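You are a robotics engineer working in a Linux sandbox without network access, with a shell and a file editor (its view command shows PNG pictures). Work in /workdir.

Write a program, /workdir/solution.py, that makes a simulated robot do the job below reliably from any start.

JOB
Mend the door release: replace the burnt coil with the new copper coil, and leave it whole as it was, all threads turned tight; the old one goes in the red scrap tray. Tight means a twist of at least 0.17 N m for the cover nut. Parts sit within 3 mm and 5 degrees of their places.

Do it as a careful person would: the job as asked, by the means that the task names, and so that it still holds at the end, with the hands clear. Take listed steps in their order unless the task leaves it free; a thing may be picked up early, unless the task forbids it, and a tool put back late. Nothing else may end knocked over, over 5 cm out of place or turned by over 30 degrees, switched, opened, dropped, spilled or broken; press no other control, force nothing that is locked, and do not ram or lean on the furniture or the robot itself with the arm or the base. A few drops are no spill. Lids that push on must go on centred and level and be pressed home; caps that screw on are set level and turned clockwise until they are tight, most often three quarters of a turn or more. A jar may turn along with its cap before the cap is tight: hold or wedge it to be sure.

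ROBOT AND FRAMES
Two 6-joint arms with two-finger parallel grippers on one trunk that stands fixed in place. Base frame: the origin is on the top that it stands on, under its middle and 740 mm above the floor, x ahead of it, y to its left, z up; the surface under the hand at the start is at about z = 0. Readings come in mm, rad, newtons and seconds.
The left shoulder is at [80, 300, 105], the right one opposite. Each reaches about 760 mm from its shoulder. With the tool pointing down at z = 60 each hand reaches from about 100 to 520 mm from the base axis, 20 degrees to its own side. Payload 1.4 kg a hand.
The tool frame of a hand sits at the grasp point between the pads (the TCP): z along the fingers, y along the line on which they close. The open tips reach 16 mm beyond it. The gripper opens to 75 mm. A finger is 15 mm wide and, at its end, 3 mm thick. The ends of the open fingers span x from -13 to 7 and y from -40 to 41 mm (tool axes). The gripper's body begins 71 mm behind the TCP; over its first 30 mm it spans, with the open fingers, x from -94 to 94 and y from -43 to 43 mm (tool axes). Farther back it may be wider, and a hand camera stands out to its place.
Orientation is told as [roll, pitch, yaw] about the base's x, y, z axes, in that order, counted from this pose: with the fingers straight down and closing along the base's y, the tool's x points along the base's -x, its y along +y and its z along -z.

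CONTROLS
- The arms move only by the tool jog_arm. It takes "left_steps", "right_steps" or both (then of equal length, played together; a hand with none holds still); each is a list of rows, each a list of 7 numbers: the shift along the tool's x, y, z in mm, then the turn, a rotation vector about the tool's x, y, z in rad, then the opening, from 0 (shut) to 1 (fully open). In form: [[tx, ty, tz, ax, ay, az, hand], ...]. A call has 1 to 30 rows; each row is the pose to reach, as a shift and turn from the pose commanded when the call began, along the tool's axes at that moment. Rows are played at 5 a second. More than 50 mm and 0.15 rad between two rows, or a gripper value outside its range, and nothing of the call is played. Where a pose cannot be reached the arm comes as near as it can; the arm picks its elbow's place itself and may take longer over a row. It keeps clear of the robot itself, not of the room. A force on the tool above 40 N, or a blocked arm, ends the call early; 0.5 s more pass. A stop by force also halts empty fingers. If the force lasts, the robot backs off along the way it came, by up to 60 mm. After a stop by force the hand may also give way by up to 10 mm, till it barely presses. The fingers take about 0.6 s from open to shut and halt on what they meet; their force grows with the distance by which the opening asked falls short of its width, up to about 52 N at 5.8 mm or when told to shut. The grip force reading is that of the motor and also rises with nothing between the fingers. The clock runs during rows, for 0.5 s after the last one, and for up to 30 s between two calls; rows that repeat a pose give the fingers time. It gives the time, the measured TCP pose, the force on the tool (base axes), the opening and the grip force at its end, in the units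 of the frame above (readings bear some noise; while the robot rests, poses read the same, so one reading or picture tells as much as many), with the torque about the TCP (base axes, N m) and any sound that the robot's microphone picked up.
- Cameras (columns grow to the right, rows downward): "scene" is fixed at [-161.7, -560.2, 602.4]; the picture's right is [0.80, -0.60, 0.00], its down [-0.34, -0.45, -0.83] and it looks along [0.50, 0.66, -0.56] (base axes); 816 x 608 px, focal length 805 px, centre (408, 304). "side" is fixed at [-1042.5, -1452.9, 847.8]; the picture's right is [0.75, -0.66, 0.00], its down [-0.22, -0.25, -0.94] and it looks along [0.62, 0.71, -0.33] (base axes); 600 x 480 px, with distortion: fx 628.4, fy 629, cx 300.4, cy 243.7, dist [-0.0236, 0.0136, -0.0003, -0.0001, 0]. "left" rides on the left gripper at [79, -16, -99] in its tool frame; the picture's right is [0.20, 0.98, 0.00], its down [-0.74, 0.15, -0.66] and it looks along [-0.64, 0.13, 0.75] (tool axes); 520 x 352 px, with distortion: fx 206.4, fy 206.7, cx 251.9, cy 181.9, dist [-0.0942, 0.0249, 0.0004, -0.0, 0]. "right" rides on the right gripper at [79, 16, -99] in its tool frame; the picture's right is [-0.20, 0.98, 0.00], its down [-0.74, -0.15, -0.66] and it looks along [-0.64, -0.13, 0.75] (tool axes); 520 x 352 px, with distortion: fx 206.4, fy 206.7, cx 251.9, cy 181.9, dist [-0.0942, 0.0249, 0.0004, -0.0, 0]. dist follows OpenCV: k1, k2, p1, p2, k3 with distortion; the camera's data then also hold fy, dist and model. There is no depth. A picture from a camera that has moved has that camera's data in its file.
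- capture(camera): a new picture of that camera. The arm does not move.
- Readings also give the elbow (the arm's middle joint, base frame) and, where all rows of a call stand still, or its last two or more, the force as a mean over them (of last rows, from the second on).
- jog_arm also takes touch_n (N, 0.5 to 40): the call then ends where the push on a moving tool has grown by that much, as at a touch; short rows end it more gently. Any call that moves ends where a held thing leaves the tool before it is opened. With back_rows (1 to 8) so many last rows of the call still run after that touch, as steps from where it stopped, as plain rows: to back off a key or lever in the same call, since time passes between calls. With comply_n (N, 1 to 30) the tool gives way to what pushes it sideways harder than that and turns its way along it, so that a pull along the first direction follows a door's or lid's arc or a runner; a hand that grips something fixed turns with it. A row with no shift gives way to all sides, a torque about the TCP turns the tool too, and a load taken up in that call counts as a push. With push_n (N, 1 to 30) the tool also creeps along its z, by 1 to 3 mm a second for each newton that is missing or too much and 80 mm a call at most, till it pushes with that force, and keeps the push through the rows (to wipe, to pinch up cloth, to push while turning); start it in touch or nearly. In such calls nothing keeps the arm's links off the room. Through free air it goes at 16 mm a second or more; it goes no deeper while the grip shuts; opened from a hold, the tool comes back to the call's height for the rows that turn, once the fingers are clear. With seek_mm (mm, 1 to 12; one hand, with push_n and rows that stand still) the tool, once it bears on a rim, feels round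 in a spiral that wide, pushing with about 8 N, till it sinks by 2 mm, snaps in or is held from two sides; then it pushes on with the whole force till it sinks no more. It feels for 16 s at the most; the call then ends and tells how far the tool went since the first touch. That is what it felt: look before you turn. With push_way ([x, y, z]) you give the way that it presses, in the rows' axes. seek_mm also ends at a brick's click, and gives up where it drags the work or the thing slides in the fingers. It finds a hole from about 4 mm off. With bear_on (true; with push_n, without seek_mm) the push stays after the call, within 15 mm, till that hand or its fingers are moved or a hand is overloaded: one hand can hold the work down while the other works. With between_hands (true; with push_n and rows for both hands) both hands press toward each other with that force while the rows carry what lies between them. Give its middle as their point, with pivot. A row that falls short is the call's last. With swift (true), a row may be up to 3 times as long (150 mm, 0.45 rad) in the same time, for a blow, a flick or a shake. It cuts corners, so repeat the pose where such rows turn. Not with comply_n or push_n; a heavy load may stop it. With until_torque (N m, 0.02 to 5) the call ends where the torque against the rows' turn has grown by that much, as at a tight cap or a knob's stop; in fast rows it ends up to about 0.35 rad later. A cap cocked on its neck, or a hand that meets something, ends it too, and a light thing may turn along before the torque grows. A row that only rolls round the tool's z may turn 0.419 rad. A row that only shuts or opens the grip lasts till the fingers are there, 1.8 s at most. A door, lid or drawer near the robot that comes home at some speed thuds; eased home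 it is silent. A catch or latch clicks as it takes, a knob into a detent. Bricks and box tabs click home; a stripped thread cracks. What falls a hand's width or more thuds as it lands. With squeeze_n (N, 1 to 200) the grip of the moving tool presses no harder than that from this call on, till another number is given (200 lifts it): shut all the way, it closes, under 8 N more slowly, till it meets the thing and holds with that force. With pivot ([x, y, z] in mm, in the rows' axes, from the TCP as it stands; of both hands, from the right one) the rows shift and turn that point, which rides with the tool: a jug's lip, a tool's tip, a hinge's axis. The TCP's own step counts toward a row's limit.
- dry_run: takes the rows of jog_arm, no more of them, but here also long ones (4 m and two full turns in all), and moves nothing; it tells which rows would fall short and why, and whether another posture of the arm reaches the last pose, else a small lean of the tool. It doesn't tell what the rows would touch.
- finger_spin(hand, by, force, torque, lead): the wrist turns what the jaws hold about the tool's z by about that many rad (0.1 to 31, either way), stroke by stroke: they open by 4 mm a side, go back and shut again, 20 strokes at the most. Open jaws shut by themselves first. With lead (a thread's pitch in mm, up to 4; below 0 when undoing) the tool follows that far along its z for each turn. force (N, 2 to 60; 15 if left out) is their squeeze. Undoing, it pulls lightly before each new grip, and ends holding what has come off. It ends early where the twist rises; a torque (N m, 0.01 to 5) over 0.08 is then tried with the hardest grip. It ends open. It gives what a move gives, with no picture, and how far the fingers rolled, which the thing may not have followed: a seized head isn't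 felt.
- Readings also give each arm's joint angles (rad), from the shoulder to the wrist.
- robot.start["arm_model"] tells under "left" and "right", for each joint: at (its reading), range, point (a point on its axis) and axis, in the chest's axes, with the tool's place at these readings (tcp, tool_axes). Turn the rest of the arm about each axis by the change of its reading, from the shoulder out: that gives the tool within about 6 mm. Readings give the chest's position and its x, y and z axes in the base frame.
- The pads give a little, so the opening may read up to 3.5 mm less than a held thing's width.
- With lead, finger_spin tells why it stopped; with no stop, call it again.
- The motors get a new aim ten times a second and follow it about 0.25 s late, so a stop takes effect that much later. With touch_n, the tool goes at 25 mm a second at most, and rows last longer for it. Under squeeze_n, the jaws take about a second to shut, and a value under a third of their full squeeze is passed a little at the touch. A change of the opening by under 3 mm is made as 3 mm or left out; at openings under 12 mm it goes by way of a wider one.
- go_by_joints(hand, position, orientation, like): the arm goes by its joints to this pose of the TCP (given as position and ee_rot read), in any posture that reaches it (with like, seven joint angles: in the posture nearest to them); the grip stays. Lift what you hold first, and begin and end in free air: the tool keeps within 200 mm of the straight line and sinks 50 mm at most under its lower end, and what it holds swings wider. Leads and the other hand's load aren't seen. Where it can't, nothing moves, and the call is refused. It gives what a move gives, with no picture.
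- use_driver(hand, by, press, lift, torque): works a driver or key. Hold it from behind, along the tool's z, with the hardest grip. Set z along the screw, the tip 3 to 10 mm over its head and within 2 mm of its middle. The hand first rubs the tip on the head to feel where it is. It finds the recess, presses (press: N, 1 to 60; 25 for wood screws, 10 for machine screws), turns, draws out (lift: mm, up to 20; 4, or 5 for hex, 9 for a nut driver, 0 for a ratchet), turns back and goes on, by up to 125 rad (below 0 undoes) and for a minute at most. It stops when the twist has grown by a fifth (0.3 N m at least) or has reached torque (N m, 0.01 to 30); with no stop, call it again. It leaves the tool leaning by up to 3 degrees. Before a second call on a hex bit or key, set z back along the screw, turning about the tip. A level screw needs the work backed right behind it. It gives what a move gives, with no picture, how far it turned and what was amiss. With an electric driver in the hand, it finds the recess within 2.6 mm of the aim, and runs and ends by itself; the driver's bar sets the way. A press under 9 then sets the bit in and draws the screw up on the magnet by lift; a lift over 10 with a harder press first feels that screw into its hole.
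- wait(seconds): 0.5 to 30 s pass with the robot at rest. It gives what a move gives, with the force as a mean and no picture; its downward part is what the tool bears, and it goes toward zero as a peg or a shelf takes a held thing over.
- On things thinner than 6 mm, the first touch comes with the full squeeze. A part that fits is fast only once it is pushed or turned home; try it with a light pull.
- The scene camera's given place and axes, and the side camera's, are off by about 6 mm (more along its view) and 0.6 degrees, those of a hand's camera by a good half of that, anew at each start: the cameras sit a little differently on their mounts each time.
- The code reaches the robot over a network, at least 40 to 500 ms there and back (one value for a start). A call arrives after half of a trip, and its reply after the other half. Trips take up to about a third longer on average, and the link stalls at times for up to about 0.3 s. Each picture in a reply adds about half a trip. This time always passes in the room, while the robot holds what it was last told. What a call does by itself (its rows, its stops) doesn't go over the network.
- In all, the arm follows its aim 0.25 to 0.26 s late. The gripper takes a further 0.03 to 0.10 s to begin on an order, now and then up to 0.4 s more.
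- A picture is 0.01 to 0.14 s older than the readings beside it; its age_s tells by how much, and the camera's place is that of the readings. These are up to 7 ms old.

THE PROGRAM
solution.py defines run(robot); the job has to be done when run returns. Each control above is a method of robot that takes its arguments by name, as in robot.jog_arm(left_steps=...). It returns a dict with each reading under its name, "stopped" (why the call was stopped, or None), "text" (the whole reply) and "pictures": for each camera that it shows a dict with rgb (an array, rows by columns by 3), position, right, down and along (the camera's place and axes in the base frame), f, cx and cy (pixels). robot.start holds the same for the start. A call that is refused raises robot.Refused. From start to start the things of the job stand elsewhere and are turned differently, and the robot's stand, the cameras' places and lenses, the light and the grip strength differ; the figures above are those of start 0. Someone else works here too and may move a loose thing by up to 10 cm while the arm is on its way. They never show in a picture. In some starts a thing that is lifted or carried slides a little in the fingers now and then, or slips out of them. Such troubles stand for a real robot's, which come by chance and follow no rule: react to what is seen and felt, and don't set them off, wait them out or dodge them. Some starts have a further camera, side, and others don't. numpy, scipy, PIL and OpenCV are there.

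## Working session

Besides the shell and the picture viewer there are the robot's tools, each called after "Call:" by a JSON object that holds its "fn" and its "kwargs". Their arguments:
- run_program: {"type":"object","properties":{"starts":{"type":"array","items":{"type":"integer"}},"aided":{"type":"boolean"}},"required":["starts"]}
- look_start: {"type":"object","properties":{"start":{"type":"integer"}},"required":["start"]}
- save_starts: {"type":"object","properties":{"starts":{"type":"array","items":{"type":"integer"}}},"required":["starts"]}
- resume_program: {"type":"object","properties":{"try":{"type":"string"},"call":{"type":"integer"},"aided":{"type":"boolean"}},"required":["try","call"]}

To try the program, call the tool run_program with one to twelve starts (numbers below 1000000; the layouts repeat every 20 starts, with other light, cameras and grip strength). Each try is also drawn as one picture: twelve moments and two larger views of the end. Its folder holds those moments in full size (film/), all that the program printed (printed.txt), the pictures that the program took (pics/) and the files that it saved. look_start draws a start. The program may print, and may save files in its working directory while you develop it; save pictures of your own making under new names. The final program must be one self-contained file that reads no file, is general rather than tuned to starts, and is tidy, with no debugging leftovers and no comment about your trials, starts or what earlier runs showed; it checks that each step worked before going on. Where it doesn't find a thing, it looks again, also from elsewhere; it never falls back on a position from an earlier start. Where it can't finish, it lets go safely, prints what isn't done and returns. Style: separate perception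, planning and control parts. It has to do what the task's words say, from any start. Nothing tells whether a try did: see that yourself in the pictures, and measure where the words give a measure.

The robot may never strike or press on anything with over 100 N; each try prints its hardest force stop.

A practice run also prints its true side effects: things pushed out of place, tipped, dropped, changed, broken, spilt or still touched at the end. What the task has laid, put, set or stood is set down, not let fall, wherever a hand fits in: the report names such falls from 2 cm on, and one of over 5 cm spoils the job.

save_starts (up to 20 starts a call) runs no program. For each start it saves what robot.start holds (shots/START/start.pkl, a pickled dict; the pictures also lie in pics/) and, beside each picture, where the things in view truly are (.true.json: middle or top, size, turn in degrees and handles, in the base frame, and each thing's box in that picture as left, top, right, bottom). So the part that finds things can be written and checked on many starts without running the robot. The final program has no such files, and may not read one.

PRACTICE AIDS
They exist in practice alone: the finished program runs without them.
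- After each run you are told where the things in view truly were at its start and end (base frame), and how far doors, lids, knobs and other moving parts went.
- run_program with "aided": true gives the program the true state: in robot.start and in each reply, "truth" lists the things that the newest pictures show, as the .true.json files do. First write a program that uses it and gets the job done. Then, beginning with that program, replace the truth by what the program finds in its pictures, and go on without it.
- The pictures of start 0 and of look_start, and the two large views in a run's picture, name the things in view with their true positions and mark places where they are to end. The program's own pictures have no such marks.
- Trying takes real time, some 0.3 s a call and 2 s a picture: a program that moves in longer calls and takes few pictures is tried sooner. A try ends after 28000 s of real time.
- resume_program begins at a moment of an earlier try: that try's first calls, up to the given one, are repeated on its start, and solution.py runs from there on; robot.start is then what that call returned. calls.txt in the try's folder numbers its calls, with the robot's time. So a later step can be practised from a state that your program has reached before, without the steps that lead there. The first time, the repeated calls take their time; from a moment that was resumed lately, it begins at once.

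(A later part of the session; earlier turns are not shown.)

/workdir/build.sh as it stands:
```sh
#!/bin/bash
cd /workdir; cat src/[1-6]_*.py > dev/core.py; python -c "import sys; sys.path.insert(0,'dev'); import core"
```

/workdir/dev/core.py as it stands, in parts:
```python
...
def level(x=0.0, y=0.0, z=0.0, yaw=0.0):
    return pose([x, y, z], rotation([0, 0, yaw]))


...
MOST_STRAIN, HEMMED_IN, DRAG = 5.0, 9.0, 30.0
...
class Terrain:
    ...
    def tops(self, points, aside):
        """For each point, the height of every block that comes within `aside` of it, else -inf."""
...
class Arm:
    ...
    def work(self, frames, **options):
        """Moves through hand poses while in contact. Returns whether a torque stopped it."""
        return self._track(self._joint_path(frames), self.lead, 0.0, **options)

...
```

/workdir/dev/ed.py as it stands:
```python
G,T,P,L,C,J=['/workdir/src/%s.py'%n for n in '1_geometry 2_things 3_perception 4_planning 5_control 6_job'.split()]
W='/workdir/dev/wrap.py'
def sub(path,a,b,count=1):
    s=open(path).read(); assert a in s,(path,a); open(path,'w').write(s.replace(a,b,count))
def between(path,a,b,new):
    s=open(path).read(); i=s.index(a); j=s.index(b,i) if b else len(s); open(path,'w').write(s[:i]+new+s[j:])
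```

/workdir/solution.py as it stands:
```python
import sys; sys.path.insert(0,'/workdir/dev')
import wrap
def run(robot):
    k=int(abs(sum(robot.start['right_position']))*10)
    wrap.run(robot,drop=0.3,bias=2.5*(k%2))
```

```bash
cd /workdir; awk 'length>104{print FILENAME": "FNR": "length": "$0}' src/*.py; python3 -m pyflakes dev/core.py 2>&1 | head
```

```text
src/2_things.py: 309: 106:         return [part for part in self.parts if part.place in ('mounted', 'loose') and part not in besides]
src/4_planning.py: 314: 105:         blocked = sum((terrain.tops(points + share * DRAG * way, aside).max(1) > points[:, 2] + 1).mean()
src/5_control.py: 95: 106:         self.work([level(r * np.cos(0.7 * k), r * np.sin(0.7 * k)) @ centre for k, r in enumerate(radii)])
src/6_job.py: 20: 105:         return [*((f'find the release with the {arm.side} hand', self.survey, arm) for arm in self.arms),
python3.13: No module named pyflakes
```

```bash
cd /workdir; PYTHONPATH=dev python3 - <<'E'
from ed import *
sub(T,"        return [part for part in self.parts if part.place in ('mounted', 'loose') and part not in besides]","        return [part for part in self.parts\n                if part.place in ('mounted', 'loose') and part not in besides]")
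sub(L,"""        blocked = sum((terrain.tops(points + share * DRAG * way, aside).max(1) > points[:, 2] + 1).mean()
                      for share in (0.3, 0.6, 1) for aside in (0, 8, 16))""","""        blocked = sum((terrain.tops(points + run * way, aside).max(1) > points[:, 2] + 1).mean()
                      for run in np.linspace(10, DRAG, 3) for aside in (0, 8, 16))""")
sub(C,"        self.work([level(r * np.cos(0.7 * k), r * np.sin(0.7 * k)) @ centre for k, r in enumerate(radii)])","        self.work([level(r * np.cos(0.7 * k), r * np.sin(0.7 * k)) @ centre\n                   for k, r in enumerate(radii)])")
sub(J,"        return [*((f'find the release with the {arm.side} hand', self.survey, arm) for arm in self.arms),","        return [*((f'find the release from the {arm.side}', self.survey, arm) for arm in self.arms),")
E
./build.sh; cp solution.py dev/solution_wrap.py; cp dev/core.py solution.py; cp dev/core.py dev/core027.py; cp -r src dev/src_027
```

```text
(no output)
```

Call:
{"fn": "run_program", "kwargs": {"starts": [100,101,102,103,106,107,108,109,110,112,113,117]}}

```text
start 100: the program ran to its end; ended at 1447 s after 576 calls; force stops 0; side effects: none; picture: runs/027_start100/film.png
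truly, at the start (base frame, mm): copper coil middle [308.0, 304.0, 22.0], turned 171.0 degrees; release cover middle [335.0, 10.0, 41.0], turned -90.0 degrees; cover nut middle [335.0, 42.0, 70.0], turned -90.0 degrees; cover nut middle [335.0, -22.0, 70.0], turned -90.0 degrees; red scrap tray top [355.0, -265.0, 12.0], turned -90.0 degrees; red scrap tray middle [355.0, -265.0, 22.0], turned -90.0 degrees; orange t-shirt middle [617.0, 433.0, 44.0], its own corners (two of the hem, then the upper outer ends) [[523.0, 425.0, 4.0], [627.0, 452.0, 2.0], [536.0, 304.0, 12.0], [548.0, 492.0, 1.0]], the middle of its top edge [727.0, 401.0, 4.0], 12% lying open; yellow duster middle [617.0, -422.0, 21.0], its own corners [[702.0, -378.0, 1.0], [663.0, -466.0, 1.0], [667.0, -451.0, 3.0], [561.0, -332.0, 1.0]], 22% lying open; release body middle [335.0, -20.0, 40.0], turned -90.0 degrees; repair board middle [355.0, 0.0, 8.0], turned -90.0 degrees; release leaflet middle [635.0, 37.0, 133.0], turned -90.0 degrees; brown postal box right back ear middle [454.0, -530.0, -193.0], turned to 0.0 degrees (shut 90.0, open 0.0); brown postal box right lid wing middle [558.0, -520.0, -193.0], turned to 0.0 degrees (shut 90.0, open 0.0)
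truly, at the end (base frame, mm): copper coil middle [335.0, 10.0, 34.0], turned 90.0 degrees; release cover middle [335.0, 10.0, 41.0], turned -90.0 degrees; cover nut middle [336.0, 43.0, 70.0], turned -83.0 degrees; cover nut middle [336.0, -21.0, 70.0], turned -5.0 degrees; burnt coil middle [362.0, -264.0, 26.0], turned 179.0 degrees; red scrap tray top [355.0, -265.0, 12.0], turned -90.0 degrees; red scrap tray middle [355.0, -265.0, 22.0], turned -90.0 degrees; release body middle [336.0, -19.0, 40.0], turned -90.0 degrees; repair board middle [355.0, 0.0, 8.0], turned -90.0 degrees; yellow duster middle [617.0, -422.0, 21.0], its own corners [[702.0, -378.0, 1.0], [663.0, -466.0, 1.0], [667.0, -451.0, 3.0], [561.0, -332.0, 1.0]], 22% lying open; orange t-shirt middle [617.0, 433.0, 44.0], its own corners (two of the hem, then the upper outer ends) [[523.0, 425.0, 4.0], [627.0, 452.0, 2.0], [536.0, 304.0, 12.0], [548.0, 492.0, 1.0]], the middle of its top edge [727.0, 401.0, 4.0], 12% lying open; brown postal box right back ear middle [454.0, -530.0, -193.0], turned to 0.0 degrees (shut 90.0, open 0.0)
truly, parts that move: brown postal box right back ear turns from 90 (shut) to 0 (open) degrees: 0 at the start, 0 to 0 on the way, 0 at the end; brown postal box right lid wing turns from 90 (shut) to 0 (open) degrees: 0 at the start, 0 to 0 on the way, 0 at the end
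Done: find the release from the left.
Done: find the release from the right.
Done: find the scrap tray.
Done: find the new coil.
Done: take a cover nut off.
Done: take a cover nut off.
Done: take the cover off.
Done: take the retainer bar off.
Done: put the burnt coil in the scrap tray.
Done: fit the new coil.
Done: fit the retainer bar.
Done: fit the cover.
Done: screw a cover nut on tight.
Trying again: the cover nut is not where it was.
Done: screw a cover nut on tight.
Done: see that the burnt coil is still in the tray.

start 101: the program ran to its end; ended at 1475 s after 495 calls; force stops 0; side effects: none; picture: runs/027_start101/film.png
truly, at the start (base frame, mm): copper coil middle [306.0, 328.0, 22.0], turned 24.0 degrees; release cover middle [235.0, 60.0, 41.0], turned -90.0 degrees; cover nut middle [235.0, 92.0, 70.0], turned -90.0 degrees; cover nut middle [235.0, 28.0, 70.0], turned -90.0 degrees; red scrap tray top [255.0, -215.0, 12.0], turned -90.0 degrees; yellow duster middle [517.0, -372.0, 21.0], its own corners [[602.0, -328.0, 1.0], [563.0, -416.0, 1.0], [567.0, -401.0, 3.0], [461.0, -282.0, 1.0]], 22% lying open; red scrap tray middle [255.0, -215.0, 22.0], turned -90.0 degrees; release leaflet middle [502.0, 103.0, 133.0], turned -90.0 degrees; orange t-shirt middle [517.0, 483.0, 44.0], its own corners (two of the hem, then the upper outer ends) [[423.0, 475.0, 4.0], [527.0, 502.0, 2.0], [436.0, 354.0, 12.0], [448.0, 542.0, 1.0]], the middle of its top edge [627.0, 451.0, 4.0], 12% lying open; repair board middle [255.0, 50.0, 8.0], turned -90.0 degrees; release body middle [235.0, 30.0, 40.0], turned -90.0 degrees
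truly, at the end (base frame, mm): copper coil middle [236.0, 60.0, 34.0], turned -90.0 degrees; release cover middle [236.0, 60.0, 41.0], turned -90.0 degrees; cover nut middle [235.0, 92.0, 70.0], turned -22.0 degrees; cover nut middle [235.0, 28.0, 70.0], turned 21.0 degrees; burnt coil middle [255.0, -216.0, 26.0], turned -180.0 degrees; red scrap tray top [255.0, -215.0, 12.0], turned -90.0 degrees; red scrap tray middle [255.0, -215.0, 22.0], turned -90.0 degrees; yellow duster middle [517.0, -372.0, 21.0], its own corners [[602.0, -328.0, 1.0], [563.0, -416.0, 1.0], [567.0, -401.0, 3.0], [461.0, -282.0, 1.0]], 22% lying open; repair board middle [255.0, 50.0, 8.0], turned -90.0 degrees; orange t-shirt middle [517.0, 483.0, 44.0], its own corners (two of the hem, then the upper outer ends) [[423.0, 475.0, 4.0], [527.0, 502.0, 2.0], [436.0, 354.0, 12.0], [448.0, 542.0, 1.0]], the middle of its top edge [627.0, 451.0, 4.0], 12% lying open; release leaflet middle [502.0, 103.0, 133.0], turned -90.0 degrees; release body middle [235.0, 30.0, 40.0], turned -90.0 degrees
Done: find the release from the left.
Done: find the release from the right.
Done: find the scrap tray.
Done: find the new coil.
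Done: take a cover nut off.
Done: take a cover nut off.
Done: take the cover off.
Done: take the retainer bar off.
Done: put the burnt coil in the scrap tray.
Done: fit the new coil.
Done: fit the retainer bar.
Done: fit the cover.
Done: screw a cover nut on tight.
Done: screw a cover nut on tight.
Done: see that the burnt coil is still in the tray.

start 102: the program ran to its end; ended at 1306 s after 514 calls; force stops 0; side effects: none; picture: runs/027_start102/film.png
truly, at the start (base frame, mm): copper coil middle [276.0, 381.0, 22.0], turned 120.0 degrees; release cover middle [235.0, 110.0, 41.0], turned -90.0 degrees; cover nut middle [235.0, 142.0, 70.0], turned -90.0 degrees; cover nut middle [235.0, 78.0, 70.0], turned -90.0 degrees; red scrap tray top [255.0, -165.0, 12.0], turned -90.0 degrees; yellow duster middle [517.0, -322.0, 21.0], its own corners [[602.0, -278.0, 1.0], [563.0, -366.0, 1.0], [567.0, -351.0, 3.0], [461.0, -232.0, 1.0]], 22% lying open; red scrap tray middle [255.0, -165.0, 22.0], turned -90.0 degrees; release leaflet middle [525.0, 67.0, 133.0], turned -88.0 degrees; repair board middle [255.0, 100.0, 8.0], turned -90.0 degrees; orange t-shirt middle [517.0, 533.0, 44.0], its own corners (two of the hem, then the upper outer ends) [[423.0, 525.0, 4.0], [527.0, 552.0, 2.0], [436.0, 404.0, 12.0], [448.0, 592.0, 1.0]], the middle of its top edge [627.0, 501.0, 4.0], 12% lying open; release body middle [235.0, 80.0, 40.0], turned -90.0 degrees; brown postal box lid middle [455.0, -315.0, -193.0], turned to 0.0 degrees (shut 90.0, open 0.0); brown postal box right lid wing middle [458.0, -420.0, -193.0], turned to 0.0 degrees (shut 90.0, open 0.0)
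truly, at the end (base frame, mm): copper coil middle [236.0, 110.0, 34.0], turned 90.0 degrees; release cover middle [235.0, 110.0, 41.0], turned -90.0 degrees; cover nut middle [236.0, 142.0, 70.0], turned -134.0 degrees; cover nut middle [235.0, 78.0, 70.0], turned 46.0 degrees; burnt coil middle [251.0, -154.0, 26.0], turned -179.0 degrees; red scrap tray top [255.0, -165.0, 12.0], turned -90.0 degrees; red scrap tray middle [255.0, -165.0, 22.0], turned -90.0 degrees; repair board middle [255.0, 100.0, 8.0], turned -90.0 degrees; yellow duster middle [517.0, -322.0, 21.0], its own corners [[602.0, -278.0, 1.0], [563.0, -366.0, 1.0], [567.0, -351.0, 3.0], [461.0, -232.0, 1.0]], 22% lying open; release body middle [235.0, 80.0, 40.0], turned -90.0 degrees; orange t-shirt middle [517.0, 533.0, 44.0], its own corners (two of the hem, then the upper outer ends) [[423.0, 525.0, 4.0], [527.0, 552.0, 2.0], [436.0, 404.0, 12.0], [448.0, 592.0, 1.0]], the middle of its top edge [627.0, 501.0, 4.0], 12% lying open; release leaflet middle [525.0, 67.0, 133.0], turned -88.0 degrees; brown postal box lid middle [455.0, -315.0, -193.0], turned to 0.0 degrees (shut 90.0, open 0.0); brown postal box right lid wing middle [458.0, -420.0, -193.0], turned to 0.0 degrees (shut 90.0, open 0.0)
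truly, parts that move: brown postal box lid turns from 90 (shut) to 0 (open) degrees: 0 at the start, 0 to 0 on the way, 0 at the end; brown postal box right lid wing turns from 90 (shut) to 0 (open) degrees: 0 at the start, 0 to 0 on the way, 0 at the end
Done: find the release from the left.
Done: find the release from the right.
Done: find the scrap tray.
Done: find the new coil.
Done: take a cover nut off.
Done: take a cover nut off.
Done: take the cover off.
Done: take the retainer bar off.
Trying again: the scrap tray is not where it was.
Trying again: the burnt coil is not where it was.
Done: put the burnt coil in the scrap tray.
Done: fit the new coil.
Done: fit the retainer bar.
Done: fit the cover.
Done: screw a cover nut on tight.
Done: screw a cover nut on tight.
Done: see that the burnt coil is still in the tray.

start 103: the program ran to its end; ended at 1710 s after 615 calls; force stops 0; side effects: none; picture: runs/027_start103/film.png
truly, at the start (base frame, mm): copper coil middle [400.0, 200.0, 22.0], turned 166.0 degrees; release cover middle [285.0, 10.0, 41.0], turned -90.0 degrees; cover nut middle [285.0, 42.0, 70.0], turned -90.0 degrees; cover nut middle [285.0, -22.0, 70.0], turned -90.0 degrees; red scrap tray top [305.0, -265.0, 12.0], turned -90.0 degrees; red scrap tray middle [305.0, -265.0, 22.0], turned -90.0 degrees; yellow duster middle [567.0, -422.0, 21.0], its own corners [[652.0, -378.0, 1.0], [613.0, -466.0, 1.0], [617.0, -451.0, 3.0], [511.0, -332.0, 1.0]], 22% lying open; orange t-shirt middle [567.0, 433.0, 44.0], its own corners (two of the hem, then the upper outer ends) [[473.0, 425.0, 4.0], [577.0, 452.0, 2.0], [486.0, 304.0, 12.0], [498.0, 492.0, 1.0]], the middle of its top edge [677.0, 401.0, 4.0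], 12% lying open; release body middle [285.0, -20.0, 40.0], turned -90.0 degrees; release leaflet middle [581.0, -42.0, 133.0], turned -90.0 degrees; repair board middle [305.0, 0.0, 8.0], turned -90.0 degrees
truly, at the end (base frame, mm): copper coil middle [286.0, 10.0, 34.0], turned 89.0 degrees; release cover middle [286.0, 10.0, 41.0], turned -90.0 degrees; cover nut middle [286.0, 42.0, 70.0], turned 57.0 degrees; cover nut middle [285.0, -22.0, 70.0], turned 42.0 degrees; burnt coil middle [304.0, -265.0, 26.0], turned 179.0 degrees; red scrap tray top [305.0, -265.0, 12.0], turned -90.0 degrees; red scrap tray middle [305.0, -265.0, 22.0], turned -90.0 degrees; release body middle [285.0, -20.0, 40.0], turned -90.0 degrees; yellow duster middle [567.0, -422.0, 21.0], its own corners [[652.0, -378.0, 1.0], [613.0, -466.0, 1.0], [617.0, -451.0, 3.0], [511.0, -332.0, 1.0]], 22% lying open; orange t-shirt middle [567.0, 433.0, 44.0], its own corners (two of the hem, then the upper outer ends) [[473.0, 425.0, 4.0], [577.0, 452.0, 2.0], [486.0, 304.0, 12.0], [498.0, 492.0, 1.0]], the middle of its top edge [677.0, 401.0, 4.0], 12% lying open; repair board middle [305.0, 0.0, 8.0], turned -90.0 degrees; release leaflet middle [581.0, -42.0, 133.0], turned -90.0 degrees
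Done: find the release from the left.
Done: find the release from the right.
Done: find the scrap tray.
Done: find the new coil.
Done: take a cover nut off.
Done: take a cover nut off.
Done: take the cover off.
Done: take the retainer bar off.
Done: put the burnt coil in the scrap tray.
Done: fit the new coil.
Done: fit the retainer bar.
Done: fit the cover.
Done: screw a cover nut on tight.
Trying again: the cover nut is not where it was.
Trying again: the cover nut has slid in the fingers.
Done: screw a cover nut on tight.
Done: see that the burnt coil is still in the tray.

start 106: the program ran to its end; ended at 1576 s after 583 calls; force stops 0; side effects: none; picture: runs/027_start106/film.png
truly, at the start (base frame, mm): copper coil middle [288.0, 269.0, 22.0], turned -109.0 degrees; release cover middle [335.0, 10.0, 41.0], turned -90.0 degrees; cover nut middle [335.0, 42.0, 70.0], turned -90.0 degrees; cover nut middle [335.0, -22.0, 70.0], turned -90.0 degrees; red scrap tray top [355.0, -265.0, 12.0], turned -90.0 degrees; red scrap tray middle [355.0, -265.0, 22.0], turned -90.0 degrees; yellow duster middle [617.0, -422.0, 21.0], its own corners [[702.0, -378.0, 1.0], [663.0, -466.0, 1.0], [667.0, -451.0, 3.0], [561.0, -332.0, 1.0]], 22% lying open; orange t-shirt middle [617.0, 433.0, 44.0], its own corners (two of the hem, then the upper outer ends) [[523.0, 425.0, 4.0], [627.0, 452.0, 2.0], [536.0, 304.0, 12.0], [548.0, 492.0, 1.0]], the middle of its top edge [727.0, 401.0, 4.0], 12% lying open; release body middle [335.0, -20.0, 40.0], turned -90.0 degrees; repair board middle [355.0, 0.0, 8.0], turned -90.0 degrees; release leaflet middle [621.0, 20.0, 133.0], turned -94.0 degrees; lock relay middle [645.0, 500.0, -171.0], turned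 -90.0 degrees
truly, at the end (base frame, mm): copper coil middle [335.0, 10.0, 34.0], turned 89.0 degrees; release cover middle [335.0, 10.0, 41.0], turned -90.0 degrees; cover nut middle [335.0, 42.0, 70.0], turned -83.0 degrees; cover nut middle [335.0, -22.0, 70.0], turned -46.0 degrees; burnt coil middle [353.0, -265.0, 26.0], turned 180.0 degrees; red scrap tray top [355.0, -265.0, 12.0], turned -90.0 degrees; red scrap tray middle [355.0, -265.0, 22.0], turned -90.0 degrees; release body middle [335.0, -20.0, 40.0], turned -90.0 degrees; yellow duster middle [617.0, -422.0, 21.0], its own corners [[702.0, -378.0, 1.0], [663.0, -466.0, 1.0], [667.0, -451.0, 3.0], [561.0, -332.0, 1.0]], 22% lying open; repair board middle [355.0, 0.0, 8.0], turned -90.0 degrees; orange t-shirt middle [617.0, 433.0, 44.0], its own corners (two of the hem, then the upper outer ends) [[523.0, 425.0, 4.0], [627.0, 452.0, 2.0], [536.0, 304.0, 12.0], [548.0, 492.0, 1.0]], the middle of its top edge [727.0, 401.0, 4.0], 12% lying open
Done: find the release from the left.
Done: find the release from the right.
Done: find the scrap tray.
Done: find the new coil.
Done: take a cover nut off.
Done: take a cover nut off.
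Done: take the cover off.
Done: take the retainer bar off.
Done: put the burnt coil in the scrap tray.
Trying again: the new coil is not where it was.
Done: fit the new coil.
Done: fit the retainer bar.
Done: fit the cover.
Done: screw a cover nut on tight.
Done: screw a cover nut on tight.
Done: see that the burnt coil is still in the tray.

start 107: the program ran to its end; ended at 1430 s after 510 calls; force stops 0; side effects: none; picture: runs/027_start107/film.png
truly, at the start (base frame, mm): copper coil middle [264.0, 230.0, 22.0], turned -136.0 degrees; release cover middle [285.0, -40.0, 41.0], turned -90.0 degrees; cover nut middle [285.0, -8.0, 70.0], turned -90.0 degrees; cover nut middle [285.0, -72.0, 70.0], turned -90.0 degrees; red scrap tray top [305.0, -315.0, 12.0], turned -90.0 degrees; red scrap tray middle [305.0, -315.0, 22.0], turned -90.0 degrees; orange t-shirt middle [567.0, 383.0, 44.0], its own corners (two of the hem, then the upper outer ends) [[473.0, 375.0, 4.0], [577.0, 402.0, 2.0], [486.0, 254.0, 12.0], [498.0, 442.0, 1.0]], the middle of its top edge [677.0, 351.0, 4.0], 12% lying open; release body middle [285.0, -70.0, 40.0], turned -90.0 degrees; yellow duster middle [567.0, -472.0, 21.0], its own corners [[652.0, -428.0, 1.0], [613.0, -516.0, 1.0], [617.0, -501.0, 3.0], [511.0, -382.0, 1.0]], 22% lying open; repair board middle [305.0, -50.0, 8.0], turned -90.0 degrees; release leaflet middle [577.0, -14.0, 133.0], turned -90.0 degrees; controller kit board middle [520.0, 105.0, -186.0], turned -90.0 degrees
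truly, at the end (base frame, mm): copper coil middle [285.0, -40.0, 34.0], turned 90.0 degrees; coil retainer middle [285.0, -40.0, 53.0], turned -90.0 degrees; release cover middle [285.0, -40.0, 41.0], turned -90.0 degrees; cover nut middle [285.0, -8.0, 70.0], turned 46.0 degrees; cover nut middle [284.0, -72.0, 70.0], turned -39.0 degrees; burnt coil middle [306.0, -315.0, 26.0], turned -177.0 degrees; red scrap tray top [305.0, -315.0, 12.0], turned -90.0 degrees; red scrap tray middle [305.0, -315.0, 22.0], turned -90.0 degrees; release body middle [285.0, -70.0, 40.0], turned -90.0 degrees; orange t-shirt middle [567.0, 383.0, 44.0], its own corners (two of the hem, then the upper outer ends) [[473.0, 375.0, 4.0], [577.0, 402.0, 2.0], [486.0, 254.0, 12.0], [498.0, 442.0, 1.0]], the middle of its top edge [677.0, 351.0, 4.0], 12% lying open; repair board middle [305.0, -50.0, 8.0], turned -90.0 degrees; yellow duster middle [567.0, -472.0, 21.0], its own corners [[652.0, -428.0, 1.0], [613.0, -516.0, 1.0], [617.0, -501.0, 3.0], [511.0, -382.0, 1.0]], 22% lying open; release leaflet middle [577.0, -14.0, 133.0], turned -90.0 degrees
Done: find the release from the left.
Done: find the release from the right.
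Done: find the scrap tray.
Done: find the new coil.
Done: take a cover nut off.
Done: take a cover nut off.
Done: take the cover off.
Done: take the retainer bar off.
Done: put the burnt coil in the scrap tray.
Done: fit the new coil.
Done: fit the retainer bar.
Done: fit the cover.
Done: screw a cover nut on tight.
Trying again: the cover nut is not where it was.
Done: screw a cover nut on tight.
Done: see that the burnt coil is still in the tray.

start 108: the program ran to its end; ended at 1981 s after 701 calls; force stops 1, the hardest at 40 N; side effects: none; picture: runs/027_start108/film.png
truly, at the start (base frame, mm): copper coil middle [250.0, 366.0, 22.0], turned 122.0 degrees; release cover middle [285.0, 60.0, 41.0], turned -90.0 degrees; cover nut middle [285.0, 92.0, 70.0], turned -90.0 degrees; cover nut middle [285.0, 28.0, 70.0], turned -90.0 degrees; red scrap tray top [305.0, -215.0, 12.0], turned -90.0 degrees; red scrap tray middle [305.0, -215.0, 22.0], turned -90.0 degrees; yellow duster middle [567.0, -372.0, 21.0], its own corners [[652.0, -328.0, 1.0], [613.0, -416.0, 1.0], [617.0, -401.0, 3.0], [511.0, -282.0, 1.0]], 22% lying open; orange t-shirt middle [567.0, 483.0, 44.0], its own corners (two of the hem, then the upper outer ends) [[473.0, 475.0, 4.0], [577.0, 502.0, 2.0], [486.0, 354.0, 12.0], [498.0, 542.0, 1.0]], the middle of its top edge [677.0, 451.0, 4.0], 12% lying open; release leaflet middle [575.0, 77.0, 133.0], turned -93.0 degrees; repair board middle [305.0, 50.0, 8.0], turned -90.0 degrees; release body middle [285.0, 30.0, 40.0], turned -90.0 degrees
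truly, at the end (base frame, mm): copper coil middle [285.0, 60.0, 34.0], turned 90.0 degrees; release cover middle [284.0, 61.0, 41.0], turned -90.0 degrees; cover nut middle [285.0, 92.0, 70.0], turned 43.0 degrees; cover nut middle [285.0, 28.0, 70.0], turned 20.0 degrees; burnt coil middle [312.0, -218.0, 26.0], turned -179.0 degrees; red scrap tray top [305.0, -215.0, 12.0], turned -90.0 degrees; red scrap tray middle [305.0, -215.0, 22.0], turned -90.0 degrees; repair board middle [305.0, 50.0, 8.0], turned -90.0 degrees; yellow duster middle [567.0, -372.0, 21.0], its own corners [[652.0, -328.0, 1.0], [613.0, -416.0, 1.0], [617.0, -401.0, 3.0], [511.0, -282.0, 1.0]], 22% lying open; release body middle [285.0, 30.0, 40.0], turned -90.0 degrees; orange t-shirt middle [567.0, 483.0, 44.0], its own corners (two of the hem, then the upper outer ends) [[473.0, 475.0, 4.0], [577.0, 502.0, 2.0], [486.0, 354.0, 12.0], [498.0, 542.0, 1.0]], the middle of its top edge [677.0, 451.0, 4.0], 12% lying open; release leaflet middle [575.0, 77.0, 133.0], turned -93.0 degrees
Done: find the release from the left.
Done: find the release from the right.
Done: find the scrap tray.
Done: find the new coil.
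Done: take a cover nut off.
Done: take a cover nut off.
Done: take the cover off.
Done: take the retainer bar off.
Trying again: the burnt coil slipped out of the right hand.
Trying again: stopped in row 5 (left hand): the force on the tool passed its limit at 40 N (the readings are from after the stop); the commanded pose is now the measured one.
Trying again: the burnt coil had to be drawn clear.
Done: put the burnt coil in the scrap tray.
Trying again: the new coil is not where it was.
Trying again: the new coil is not where it was.
Trying again: the new coil is not where it was.
Done: fit the new coil.
Done: fit the retainer bar.
Done: fit the cover.
Done: screw a cover nut on tight.
Done: screw a cover nut on tight.
Done: see that the burnt coil is still in the tray.

start 109: the program ran to its end; ended at 1246 s after 523 calls; force stops 0; side effects: none; picture: runs/027_start109/film.png
truly, at the start (base frame, mm): copper coil middle [443.0, 231.0, 22.0], turned -23.0 degrees; release cover middle [335.0, -40.0, 41.0], turned -90.0 degrees; cover nut middle [335.0, -8.0, 70.0], turned -90.0 degrees; cover nut middle [335.0, -72.0, 70.0], turned -90.0 degrees; red scrap tray top [355.0, -315.0, 12.0], turned -90.0 degrees; red scrap tray middle [355.0, -315.0, 22.0], turned -90.0 degrees; release body middle [335.0, -70.0, 40.0], turned -90.0 degrees; orange t-shirt middle [617.0, 383.0, 44.0], its own corners (two of the hem, then the upper outer ends) [[523.0, 375.0, 4.0], [627.0, 402.0, 2.0], [536.0, 254.0, 12.0], [548.0, 442.0, 1.0]], the middle of its top edge [727.0, 351.0, 4.0], 12% lying open; repair board middle [355.0, -50.0, 8.0], turned -90.0 degrees; yellow duster middle [617.0, -472.0, 21.0], its own corners [[702.0, -428.0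, 1.0], [663.0, -516.0, 1.0], [667.0, -501.0, 3.0], [561.0, -382.0, 1.0]], 22% lying open; release leaflet middle [620.0, -62.0, 133.0], turned -92.0 degrees
truly, at the end (base frame, mm): copper coil middle [335.0, -40.0, 34.0], turned -91.0 degrees; coil retainer middle [335.0, -41.0, 53.0], turned -90.0 degrees; release cover middle [336.0, -40.0, 41.0], turned -90.0 degrees; cover nut middle [335.0, -8.0, 70.0], turned -9.0 degrees; cover nut middle [335.0, -72.0, 70.0], turned -70.0 degrees; burnt coil middle [354.0, -315.0, 26.0], turned 180.0 degrees; red scrap tray top [355.0, -315.0, 12.0], turned -90.0 degrees; red scrap tray middle [355.0, -315.0, 22.0], turned -90.0 degrees; release body middle [335.0, -70.0, 40.0], turned -90.0 degrees; repair board middle [355.0, -50.0, 8.0], turned -90.0 degrees; orange t-shirt middle [617.0, 383.0, 44.0], its own corners (two of the hem, then the upper outer ends) [[523.0, 375.0, 4.0], [627.0, 402.0, 2.0], [536.0, 254.0, 12.0], [548.0, 442.0, 1.0]], the middle of its top edge [727.0, 351.0, 4.0], 12% lying open; yellow duster middle [617.0, -472.0, 21.0], its own corners [[702.0, -428.0, 1.0], [663.0, -516.0, 1.0], [667.0, -501.0, 3.0], [561.0, -382.0, 1.0]], 22% lying open; release leaflet middle [620.0, -62.0, 133.0], turned -92.0 degrees
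Done: find the release from the left.
Done: find the release from the right.
Done: find the scrap tray.
Done: find the new coil.
Done: take a cover nut off.
Done: take a cover nut off.
Done: take the cover off.
Done: take the retainer bar off.
Done: put the burnt coil in the scrap tray.
Done: fit the new coil.
Done: fit the retainer bar.
Done: fit the cover.
Done: screw a cover nut on tight.
Done: screw a cover nut on tight.
Done: see that the burnt coil is still in the tray.

start 110: the program ran to its end; ended at 1366 s after 548 calls; force stops 0; side effects: none; picture: runs/027_start110/film.png
truly, at the start (base frame, mm): copper coil middle [447.0, 262.0, 22.0], turned -38.0 degrees; release cover middle [335.0, 110.0, 41.0], turned -90.0 degrees; cover nut middle [335.0, 142.0, 70.0], turned -90.0 degrees; cover nut middle [335.0, 78.0, 70.0], turned -90.0 degrees; red scrap tray top [355.0, -165.0, 12.0], turned -90.0 degrees; red scrap tray middle [355.0, -165.0, 22.0], turned -90.0 degrees; repair board middle [355.0, 100.0, 8.0], turned -90.0 degrees; yellow duster middle [617.0, -322.0, 21.0], its own corners [[702.0, -278.0, 1.0], [663.0, -366.0, 1.0], [667.0, -351.0, 3.0], [561.0, -232.0, 1.0]], 22% lying open; release body middle [335.0, 80.0, 40.0], turned -90.0 degrees; release leaflet middle [619.0, 60.0, 133.0], turned -91.0 degrees; orange t-shirt middle [617.0, 533.0, 44.0], its own corners (two of the hem, then the upper outer ends) [[523.0, 525.0, 4.0], [627.0, 552.0, 2.0], [536.0, 404.0, 12.0], [548.0, 592.0, 1.0]], the middle of its top edge [727.0, 501.0, 4.0], 12% lying open
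truly, at the end (base frame, mm): copper coil middle [336.0, 110.0, 34.0], turned -91.0 degrees; release cover middle [336.0, 110.0, 41.0], turned -90.0 degrees; cover nut middle [336.0, 142.0, 70.0], turned 47.0 degrees; cover nut middle [335.0, 78.0, 70.0], turned 102.0 degrees; burnt coil middle [360.0, -165.0, 26.0], turned 179.0 degrees; red scrap tray top [355.0, -165.0, 12.0], turned -90.0 degrees; red scrap tray middle [355.0, -165.0, 22.0], turned -90.0 degrees; repair board middle [355.0, 100.0, 8.0], turned -90.0 degrees; release body middle [335.0, 80.0, 40.0], turned -90.0 degrees; yellow duster middle [617.0, -322.0, 21.0], its own corners [[702.0, -278.0, 1.0], [663.0, -366.0, 1.0], [667.0, -351.0, 3.0], [561.0, -232.0, 1.0]], 22% lying open; orange t-shirt middle [617.0, 533.0, 44.0], its own corners (two of the hem, then the upper outer ends) [[523.0, 525.0, 4.0], [627.0, 552.0, 2.0], [536.0, 404.0, 12.0], [548.0, 592.0, 1.0]], the middle of its top edge [727.0, 501.0, 4.0], 12% lying open; release leaflet middle [619.0, 60.0, 133.0], turned -91.0 degrees
Done: find the release from the left.
Done: find the release from the right.
Done: find the scrap tray.
Done: find the new coil.
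Done: take a cover nut off.
Done: take a cover nut off.
Done: take the cover off.
Done: take the retainer bar off.
Done: put the burnt coil in the scrap tray.
Done: fit the new coil.
Done: fit the retainer bar.
Done: fit the cover.
Done: screw a cover nut on tight.
Done: screw a cover nut on tight.
Done: see that the burnt coil is still in the tray.

start 112: the program ran to its end; ended at 1367 s after 494 calls; force stops 0; side effects: none; picture: runs/027_start112/film.png
truly, at the start (base frame, mm): copper coil middle [258.0, 182.0, 22.0], turned -66.0 degrees; release cover middle [235.0, -90.0, 41.0], turned -90.0 degrees; cover nut middle [235.0, -58.0, 70.0], turned -90.0 degrees; cover nut middle [235.0, -122.0, 70.0], turned -90.0 degrees; red scrap tray top [255.0, -365.0, 12.0], turned -90.0 degrees; orange t-shirt middle [516.0, 333.0, 43.0], its own corners (two of the hem, then the upper outer ends) [[423.0, 325.0, 3.0], [527.0, 352.0, 2.0], [437.0, 204.0, 12.0], [448.0, 392.0, 1.0]], the middle of its top edge [627.0, 301.0, 4.0], 12% lying open; red scrap tray middle [255.0, -365.0, 22.0], turned -90.0 degrees; release leaflet middle [523.0, -86.0, 133.0], turned -89.0 degrees; release body middle [235.0, -120.0, 40.0], turned -90.0 degrees; repair board middle [255.0, -100.0, 8.0], turned -90.0 degrees; yellow duster middle [517.0, -522.0, 21.0], its own corners [[602.0, -478.0, 1.0], [563.0, -566.0, 1.0], [567.0, -551.0, 3.0], [461.0, -432.0, 1.0]], 22% lying open
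truly, at the end (base frame, mm): copper coil middle [235.0, -90.0, 34.0], turned -90.0 degrees; coil retainer middle [234.0, -91.0, 53.0], turned -90.0 degrees; release cover middle [234.0, -91.0, 41.0], turned -90.0 degrees; cover nut middle [235.0, -58.0, 70.0], turned 57.0 degrees; cover nut middle [234.0, -122.0, 70.0], turned 103.0 degrees; burnt coil middle [255.0, -366.0, 26.0], turned -180.0 degrees; red scrap tray top [255.0, -365.0, 12.0], turned -90.0 degrees; red scrap tray middle [255.0, -365.0, 22.0], turned -90.0 degrees; release body middle [234.0, -120.0, 40.0], turned -90.0 degrees; orange t-shirt middle [516.0, 333.0, 43.0], its own corners (two of the hem, then the upper outer ends) [[423.0, 325.0, 3.0], [527.0, 352.0, 2.0], [437.0, 204.0, 12.0], [448.0, 392.0, 1.0]], the middle of its top edge [627.0, 301.0, 4.0], 12% lying open; repair board middle [255.0, -100.0, 8.0], turned -90.0 degrees; yellow duster middle [517.0, -522.0, 21.0], its own corners [[602.0, -478.0, 1.0], [563.0, -566.0, 1.0], [567.0, -551.0, 3.0], [461.0, -432.0, 1.0]], 22% lying open; release leaflet middle [523.0, -86.0, 133.0], turned -89.0 degrees
Done: find the release from the left.
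Done: find the release from the right.
Done: find the scrap tray.
Done: find the new coil.
Done: take a cover nut off.
Done: take a cover nut off.
Done: take the cover off.
Done: take the retainer bar off.
Done: put the burnt coil in the scrap tray.
Done: fit the new coil.
Done: fit the retainer bar.
Done: fit the cover.
Done: screw a cover nut on tight.
Done: screw a cover nut on tight.
Done: see that the burnt coil is still in the tray.

start 113: the program ran to its end; ended at 1346 s after 508 calls; force stops 0; side effects: none; picture: runs/027_start113/film.png
truly, at the start (base frame, mm): copper coil middle [452.0, -12.0, 22.0], turned 99.0 degrees; release cover middle [335.0, -90.0, 41.0], turned -90.0 degrees; cover nut middle [335.0, -58.0, 70.0], turned -90.0 degrees; cover nut middle [335.0, -122.0, 70.0], turned -90.0 degrees; red scrap tray top [355.0, -365.0, 12.0], turned -90.0 degrees; red scrap tray middle [355.0, -365.0, 22.0], turned -90.0 degrees; release body middle [335.0, -120.0, 40.0], turned -90.0 degrees; repair board middle [355.0, -100.0, 8.0], turned -90.0 degrees; orange t-shirt middle [617.0, 333.0, 44.0], its own corners (two of the hem, then the upper outer ends) [[523.0, 325.0, 4.0], [627.0, 352.0, 2.0], [536.0, 204.0, 12.0], [548.0, 392.0, 1.0]], the middle of its top edge [727.0, 301.0, 4.0], 12% lying open; release leaflet middle [629.0, -100.0, 133.0], turned -90.0 degrees; yellow duster middle [617.0, -522.0, 21.0], its own corners [[702.0, -478.0, 1.0], [663.0, -566.0, 1.0], [667.0, -551.0, 3.0], [561.0, -432.0, 1.0]], 22% lying open
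truly, at the end (base frame, mm): copper coil middle [335.0, -90.0, 34.0], turned -90.0 degrees; release cover middle [334.0, -91.0, 41.0], turned -90.0 degrees; cover nut middle [335.0, -58.0, 70.0], turned 54.0 degrees; cover nut middle [335.0, -122.0, 70.0], turned -33.0 degrees; burnt coil middle [358.0, -368.0, 26.0], turned 179.0 degrees; red scrap tray top [355.0, -365.0, 12.0], turned -90.0 degrees; red scrap tray middle [355.0, -365.0, 22.0], turned -90.0 degrees; release body middle [335.0, -120.0, 40.0], turned -90.0 degrees; repair board middle [355.0, -100.0, 8.0], turned -90.0 degrees; orange t-shirt middle [617.0, 333.0, 44.0], its own corners (two of the hem, then the upper outer ends) [[523.0, 325.0, 4.0], [627.0, 352.0, 2.0], [536.0, 204.0, 12.0], [548.0, 392.0, 1.0]], the middle of its top edge [727.0, 301.0, 4.0], 12% lying open; yellow duster middle [617.0, -522.0, 21.0], its own corners [[702.0, -478.0, 1.0], [663.0, -566.0, 1.0], [667.0, -551.0, 3.0], [561.0, -432.0, 1.0]], 22% lying open; release leaflet middle [629.0, -100.0, 133.0], turned -90.0 degrees
Done: find the release from the left.
Done: find the release from the right.
Done: find the scrap tray.
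Done: find the new coil.
Done: take a cover nut off.
Done: take a cover nut off.
Done: take the cover off.
Done: take the retainer bar off.
Done: put the burnt coil in the scrap tray.
Done: fit the new coil.
Done: fit the retainer bar.
Done: fit the cover.
Done: screw a cover nut on tight.
Done: screw a cover nut on tight.
Done: see that the burnt coil is still in the tray.

start 117: the program ran to its end; ended at 1333 s after 503 calls; force stops 0; side effects: none; picture: runs/027_start117/film.png
truly, at the start (base frame, mm): copper coil middle [377.0, 386.0, 22.0], turned 54.0 degrees; release cover middle [335.0, 60.0, 41.0], turned -90.0 degrees; cover nut middle [335.0, 92.0, 70.0], turned -90.0 degrees; cover nut middle [335.0, 28.0, 70.0], turned -90.0 degrees; red scrap tray top [355.0, -215.0, 12.0], turned -90.0 degrees; red scrap tray middle [355.0, -215.0, 22.0], turned -90.0 degrees; yellow duster middle [617.0, -372.0, 21.0], its own corners [[702.0, -328.0, 1.0], [663.0, -416.0, 1.0], [667.0, -401.0, 3.0], [561.0, -282.0, 1.0]], 22% lying open; repair board middle [355.0, 50.0, 8.0], turned -90.0 degrees; orange t-shirt middle [617.0, 483.0, 44.0], its own corners (two of the hem, then the upper outer ends) [[523.0, 475.0, 4.0], [627.0, 502.0, 2.0], [536.0, 354.0, 12.0], [548.0, 542.0, 1.0]], the middle of its top edge [727.0, 451.0, 4.0], 12% lying open; release leaflet middle [625.0, 82.0, 133.0], turned -92.0 degrees; release body middle [335.0, 30.0, 40.0], turned -90.0 degrees
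truly, at the end (base frame, mm): copper coil middle [335.0, 60.0, 34.0], turned -90.0 degrees; release cover middle [334.0, 60.0, 41.0], turned -90.0 degrees; cover nut middle [336.0, 92.0, 70.0], turned 34.0 degrees; cover nut middle [335.0, 28.0, 70.0], turned -84.0 degrees; burnt coil middle [362.0, -213.0, 26.0], turned 179.0 degrees; red scrap tray top [355.0, -215.0, 12.0], turned -90.0 degrees; red scrap tray middle [355.0, -215.0, 22.0], turned -90.0 degrees; repair board middle [355.0, 50.0, 8.0], turned -90.0 degrees; release body middle [335.0, 30.0, 40.0], turned -90.0 degrees; yellow duster middle [617.0, -372.0, 21.0], its own corners [[702.0, -328.0, 1.0], [663.0, -416.0, 1.0], [667.0, -401.0, 3.0], [561.0, -282.0, 1.0]], 22% lying open; orange t-shirt middle [617.0, 483.0, 44.0], its own corners (two of the hem, then the upper outer ends) [[523.0, 475.0, 4.0], [627.0, 502.0, 2.0], [536.0, 354.0, 12.0], [548.0, 542.0, 1.0]], the middle of its top edge [727.0, 451.0, 4.0], 12% lying open; release leaflet middle [625.0, 82.0, 133.0], turned -92.0 degrees
Done: find the release from the left.
Done: find the release from the right.
Done: find the scrap tray.
Done: find the new coil.
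Done: take a cover nut off.
Done: take a cover nut off.
Done: take the cover off.
Done: take the retainer bar off.
Done: put the burnt coil in the scrap tray.
Done: fit the new coil.
Done: fit the retainer bar.
Done: fit the cover.
Done: screw a cover nut on tight.
Done: screw a cover nut on tight.
Done: see that the burnt coil is still in the tray.
```

```bash
cd /workdir; cmp solution.py dev/core.py && echo same; ls runs/027_start108 runs/027_start108/film; ls runs/027_start108/pics | wc -l; head -c 1500 runs/027_start108/calls.txt; echo; tail -n 30 runs/027_start108/calls.txt | cut -c1-260
```

```text
same
runs/027_start108:
calls.txt
film
film.png
pics
printed.txt
solution.py

runs/027_start108/film:
00_0s.png
01_69s.png
02_126s.png
03_192s.png
04_304s.png
05_425s.png
06_685s.png
07_963s.png
08_1202s.png
09_1418s.png
10_1754s.png
11_1981s.png
422
1 2.6 s jog_arm
2 6.6 s jog_arm
3 6.9 s capture
4 35.5 s jog_arm
5 35.9 s capture
6 41.0 s jog_arm
7 41.3 s capture
8 46.1 s jog_arm
9 50.1 s jog_arm
10 50.4 s capture
11 63.3 s jog_arm
12 63.6 s capture
13 68.8 s jog_arm
14 69.0 s capture
15 75.3 s jog_arm
16 81.2 s jog_arm
17 82.8 s jog_arm
18 83.1 s capture
19 85.9 s jog_arm
20 86.2 s capture
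21 88.3 s jog_arm
22 93.3 s jog_arm
23 97.3 s jog_arm
24 99.1 s jog_arm
25 104.0 s jog_arm
26 107.8 s jog_arm
27 108.1 s capture
28 110.2 s jog_arm
29 115.5 s jog_arm
30 119.3 s jog_arm
31 121.1 s jog_arm
32 126.0 s jog_arm
33 129.9 s jog_arm
34 130.2 s capture
35 132.3 s jog_arm
36 137.3 s jog_arm
37 141.3 s jog_arm
38 143.1 s jog_arm
39 148.0 s jog_arm
40 151.9 s jog_arm
41 152.2 s capture
42 154.3 s jog_arm
43 159.5 s jog_arm
44 163.3 s jog_arm
45 165.1 s jog_arm
46 169.9 s jog_arm
47 173.8 s jog_arm
48 174.0 s capture
49 176.2 s jog_arm
50 181.4 s jog_arm
51 185.2 s jog_arm
52 187.0 s jog_arm
53 191.9 s jog_arm
54 195.7 s jog_arm
55 195.9 s capture
56 198.1 s jog_arm
57 203.3 s jog_arm
58 207.1 s jog_arm
59 208.9 s jog_arm
60 213.8 s jog_arm
61 217.6 s jog_arm
62 217.8 s capture
63 219.9 s jog_arm
64 225.2 s jog_arm
65 229.0 s jog_arm
66 230.6 s jog_arm
67 232.4 s jog_arm
68 237.2 s jog_arm
69 241.0 s jog_arm
70 241.3 s capture
71 243.4 s jog_arm
72 248.7 s jog_arm
73 252.5 s jog_arm
74 254.1 s jog_arm
75 255.9 s jog_arm
76 260.7 s jog_arm
77 264.5 s jog_arm
78 264.8 s capture
79 266.9 s jog_arm
80 272.2 s jog_arm
81 276.0 s jog_a
672 1902.2 s jog_arm
673 1904.0 s jog_arm
674 1908.8 s jog_arm
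675 1912.6 s jog_arm
676 1912.9 s capture
677 1915.0 s jog_arm
678 1921.0 s jog_arm
679 1922.8 s jog_arm
680 1927.0 s jog_arm
681 1927.3 s capture
682 1929.4 s jog_arm
683 1939.2 s jog_arm
684 1941.0 s jog_arm
685 1944.5 s jog_arm
686 1944.8 s capture
687 1946.9 s jog_arm
688 1953.8 s jog_arm
689 1955.7 s jog_arm
690 1958.1 s jog_arm
691 1958.3 s capture
692 1960.5 s jog_arm
693 1962.0 s jog_arm
694 1963.8 s jog_arm
695 1966.2 s jog_arm
696 1966.5 s capture
697 1972.2 s jog_arm
698 1975.5 s jog_arm
699 1975.8 s capture
700 1978.0 s jog_arm
701 1981.3 s jog_arm
```

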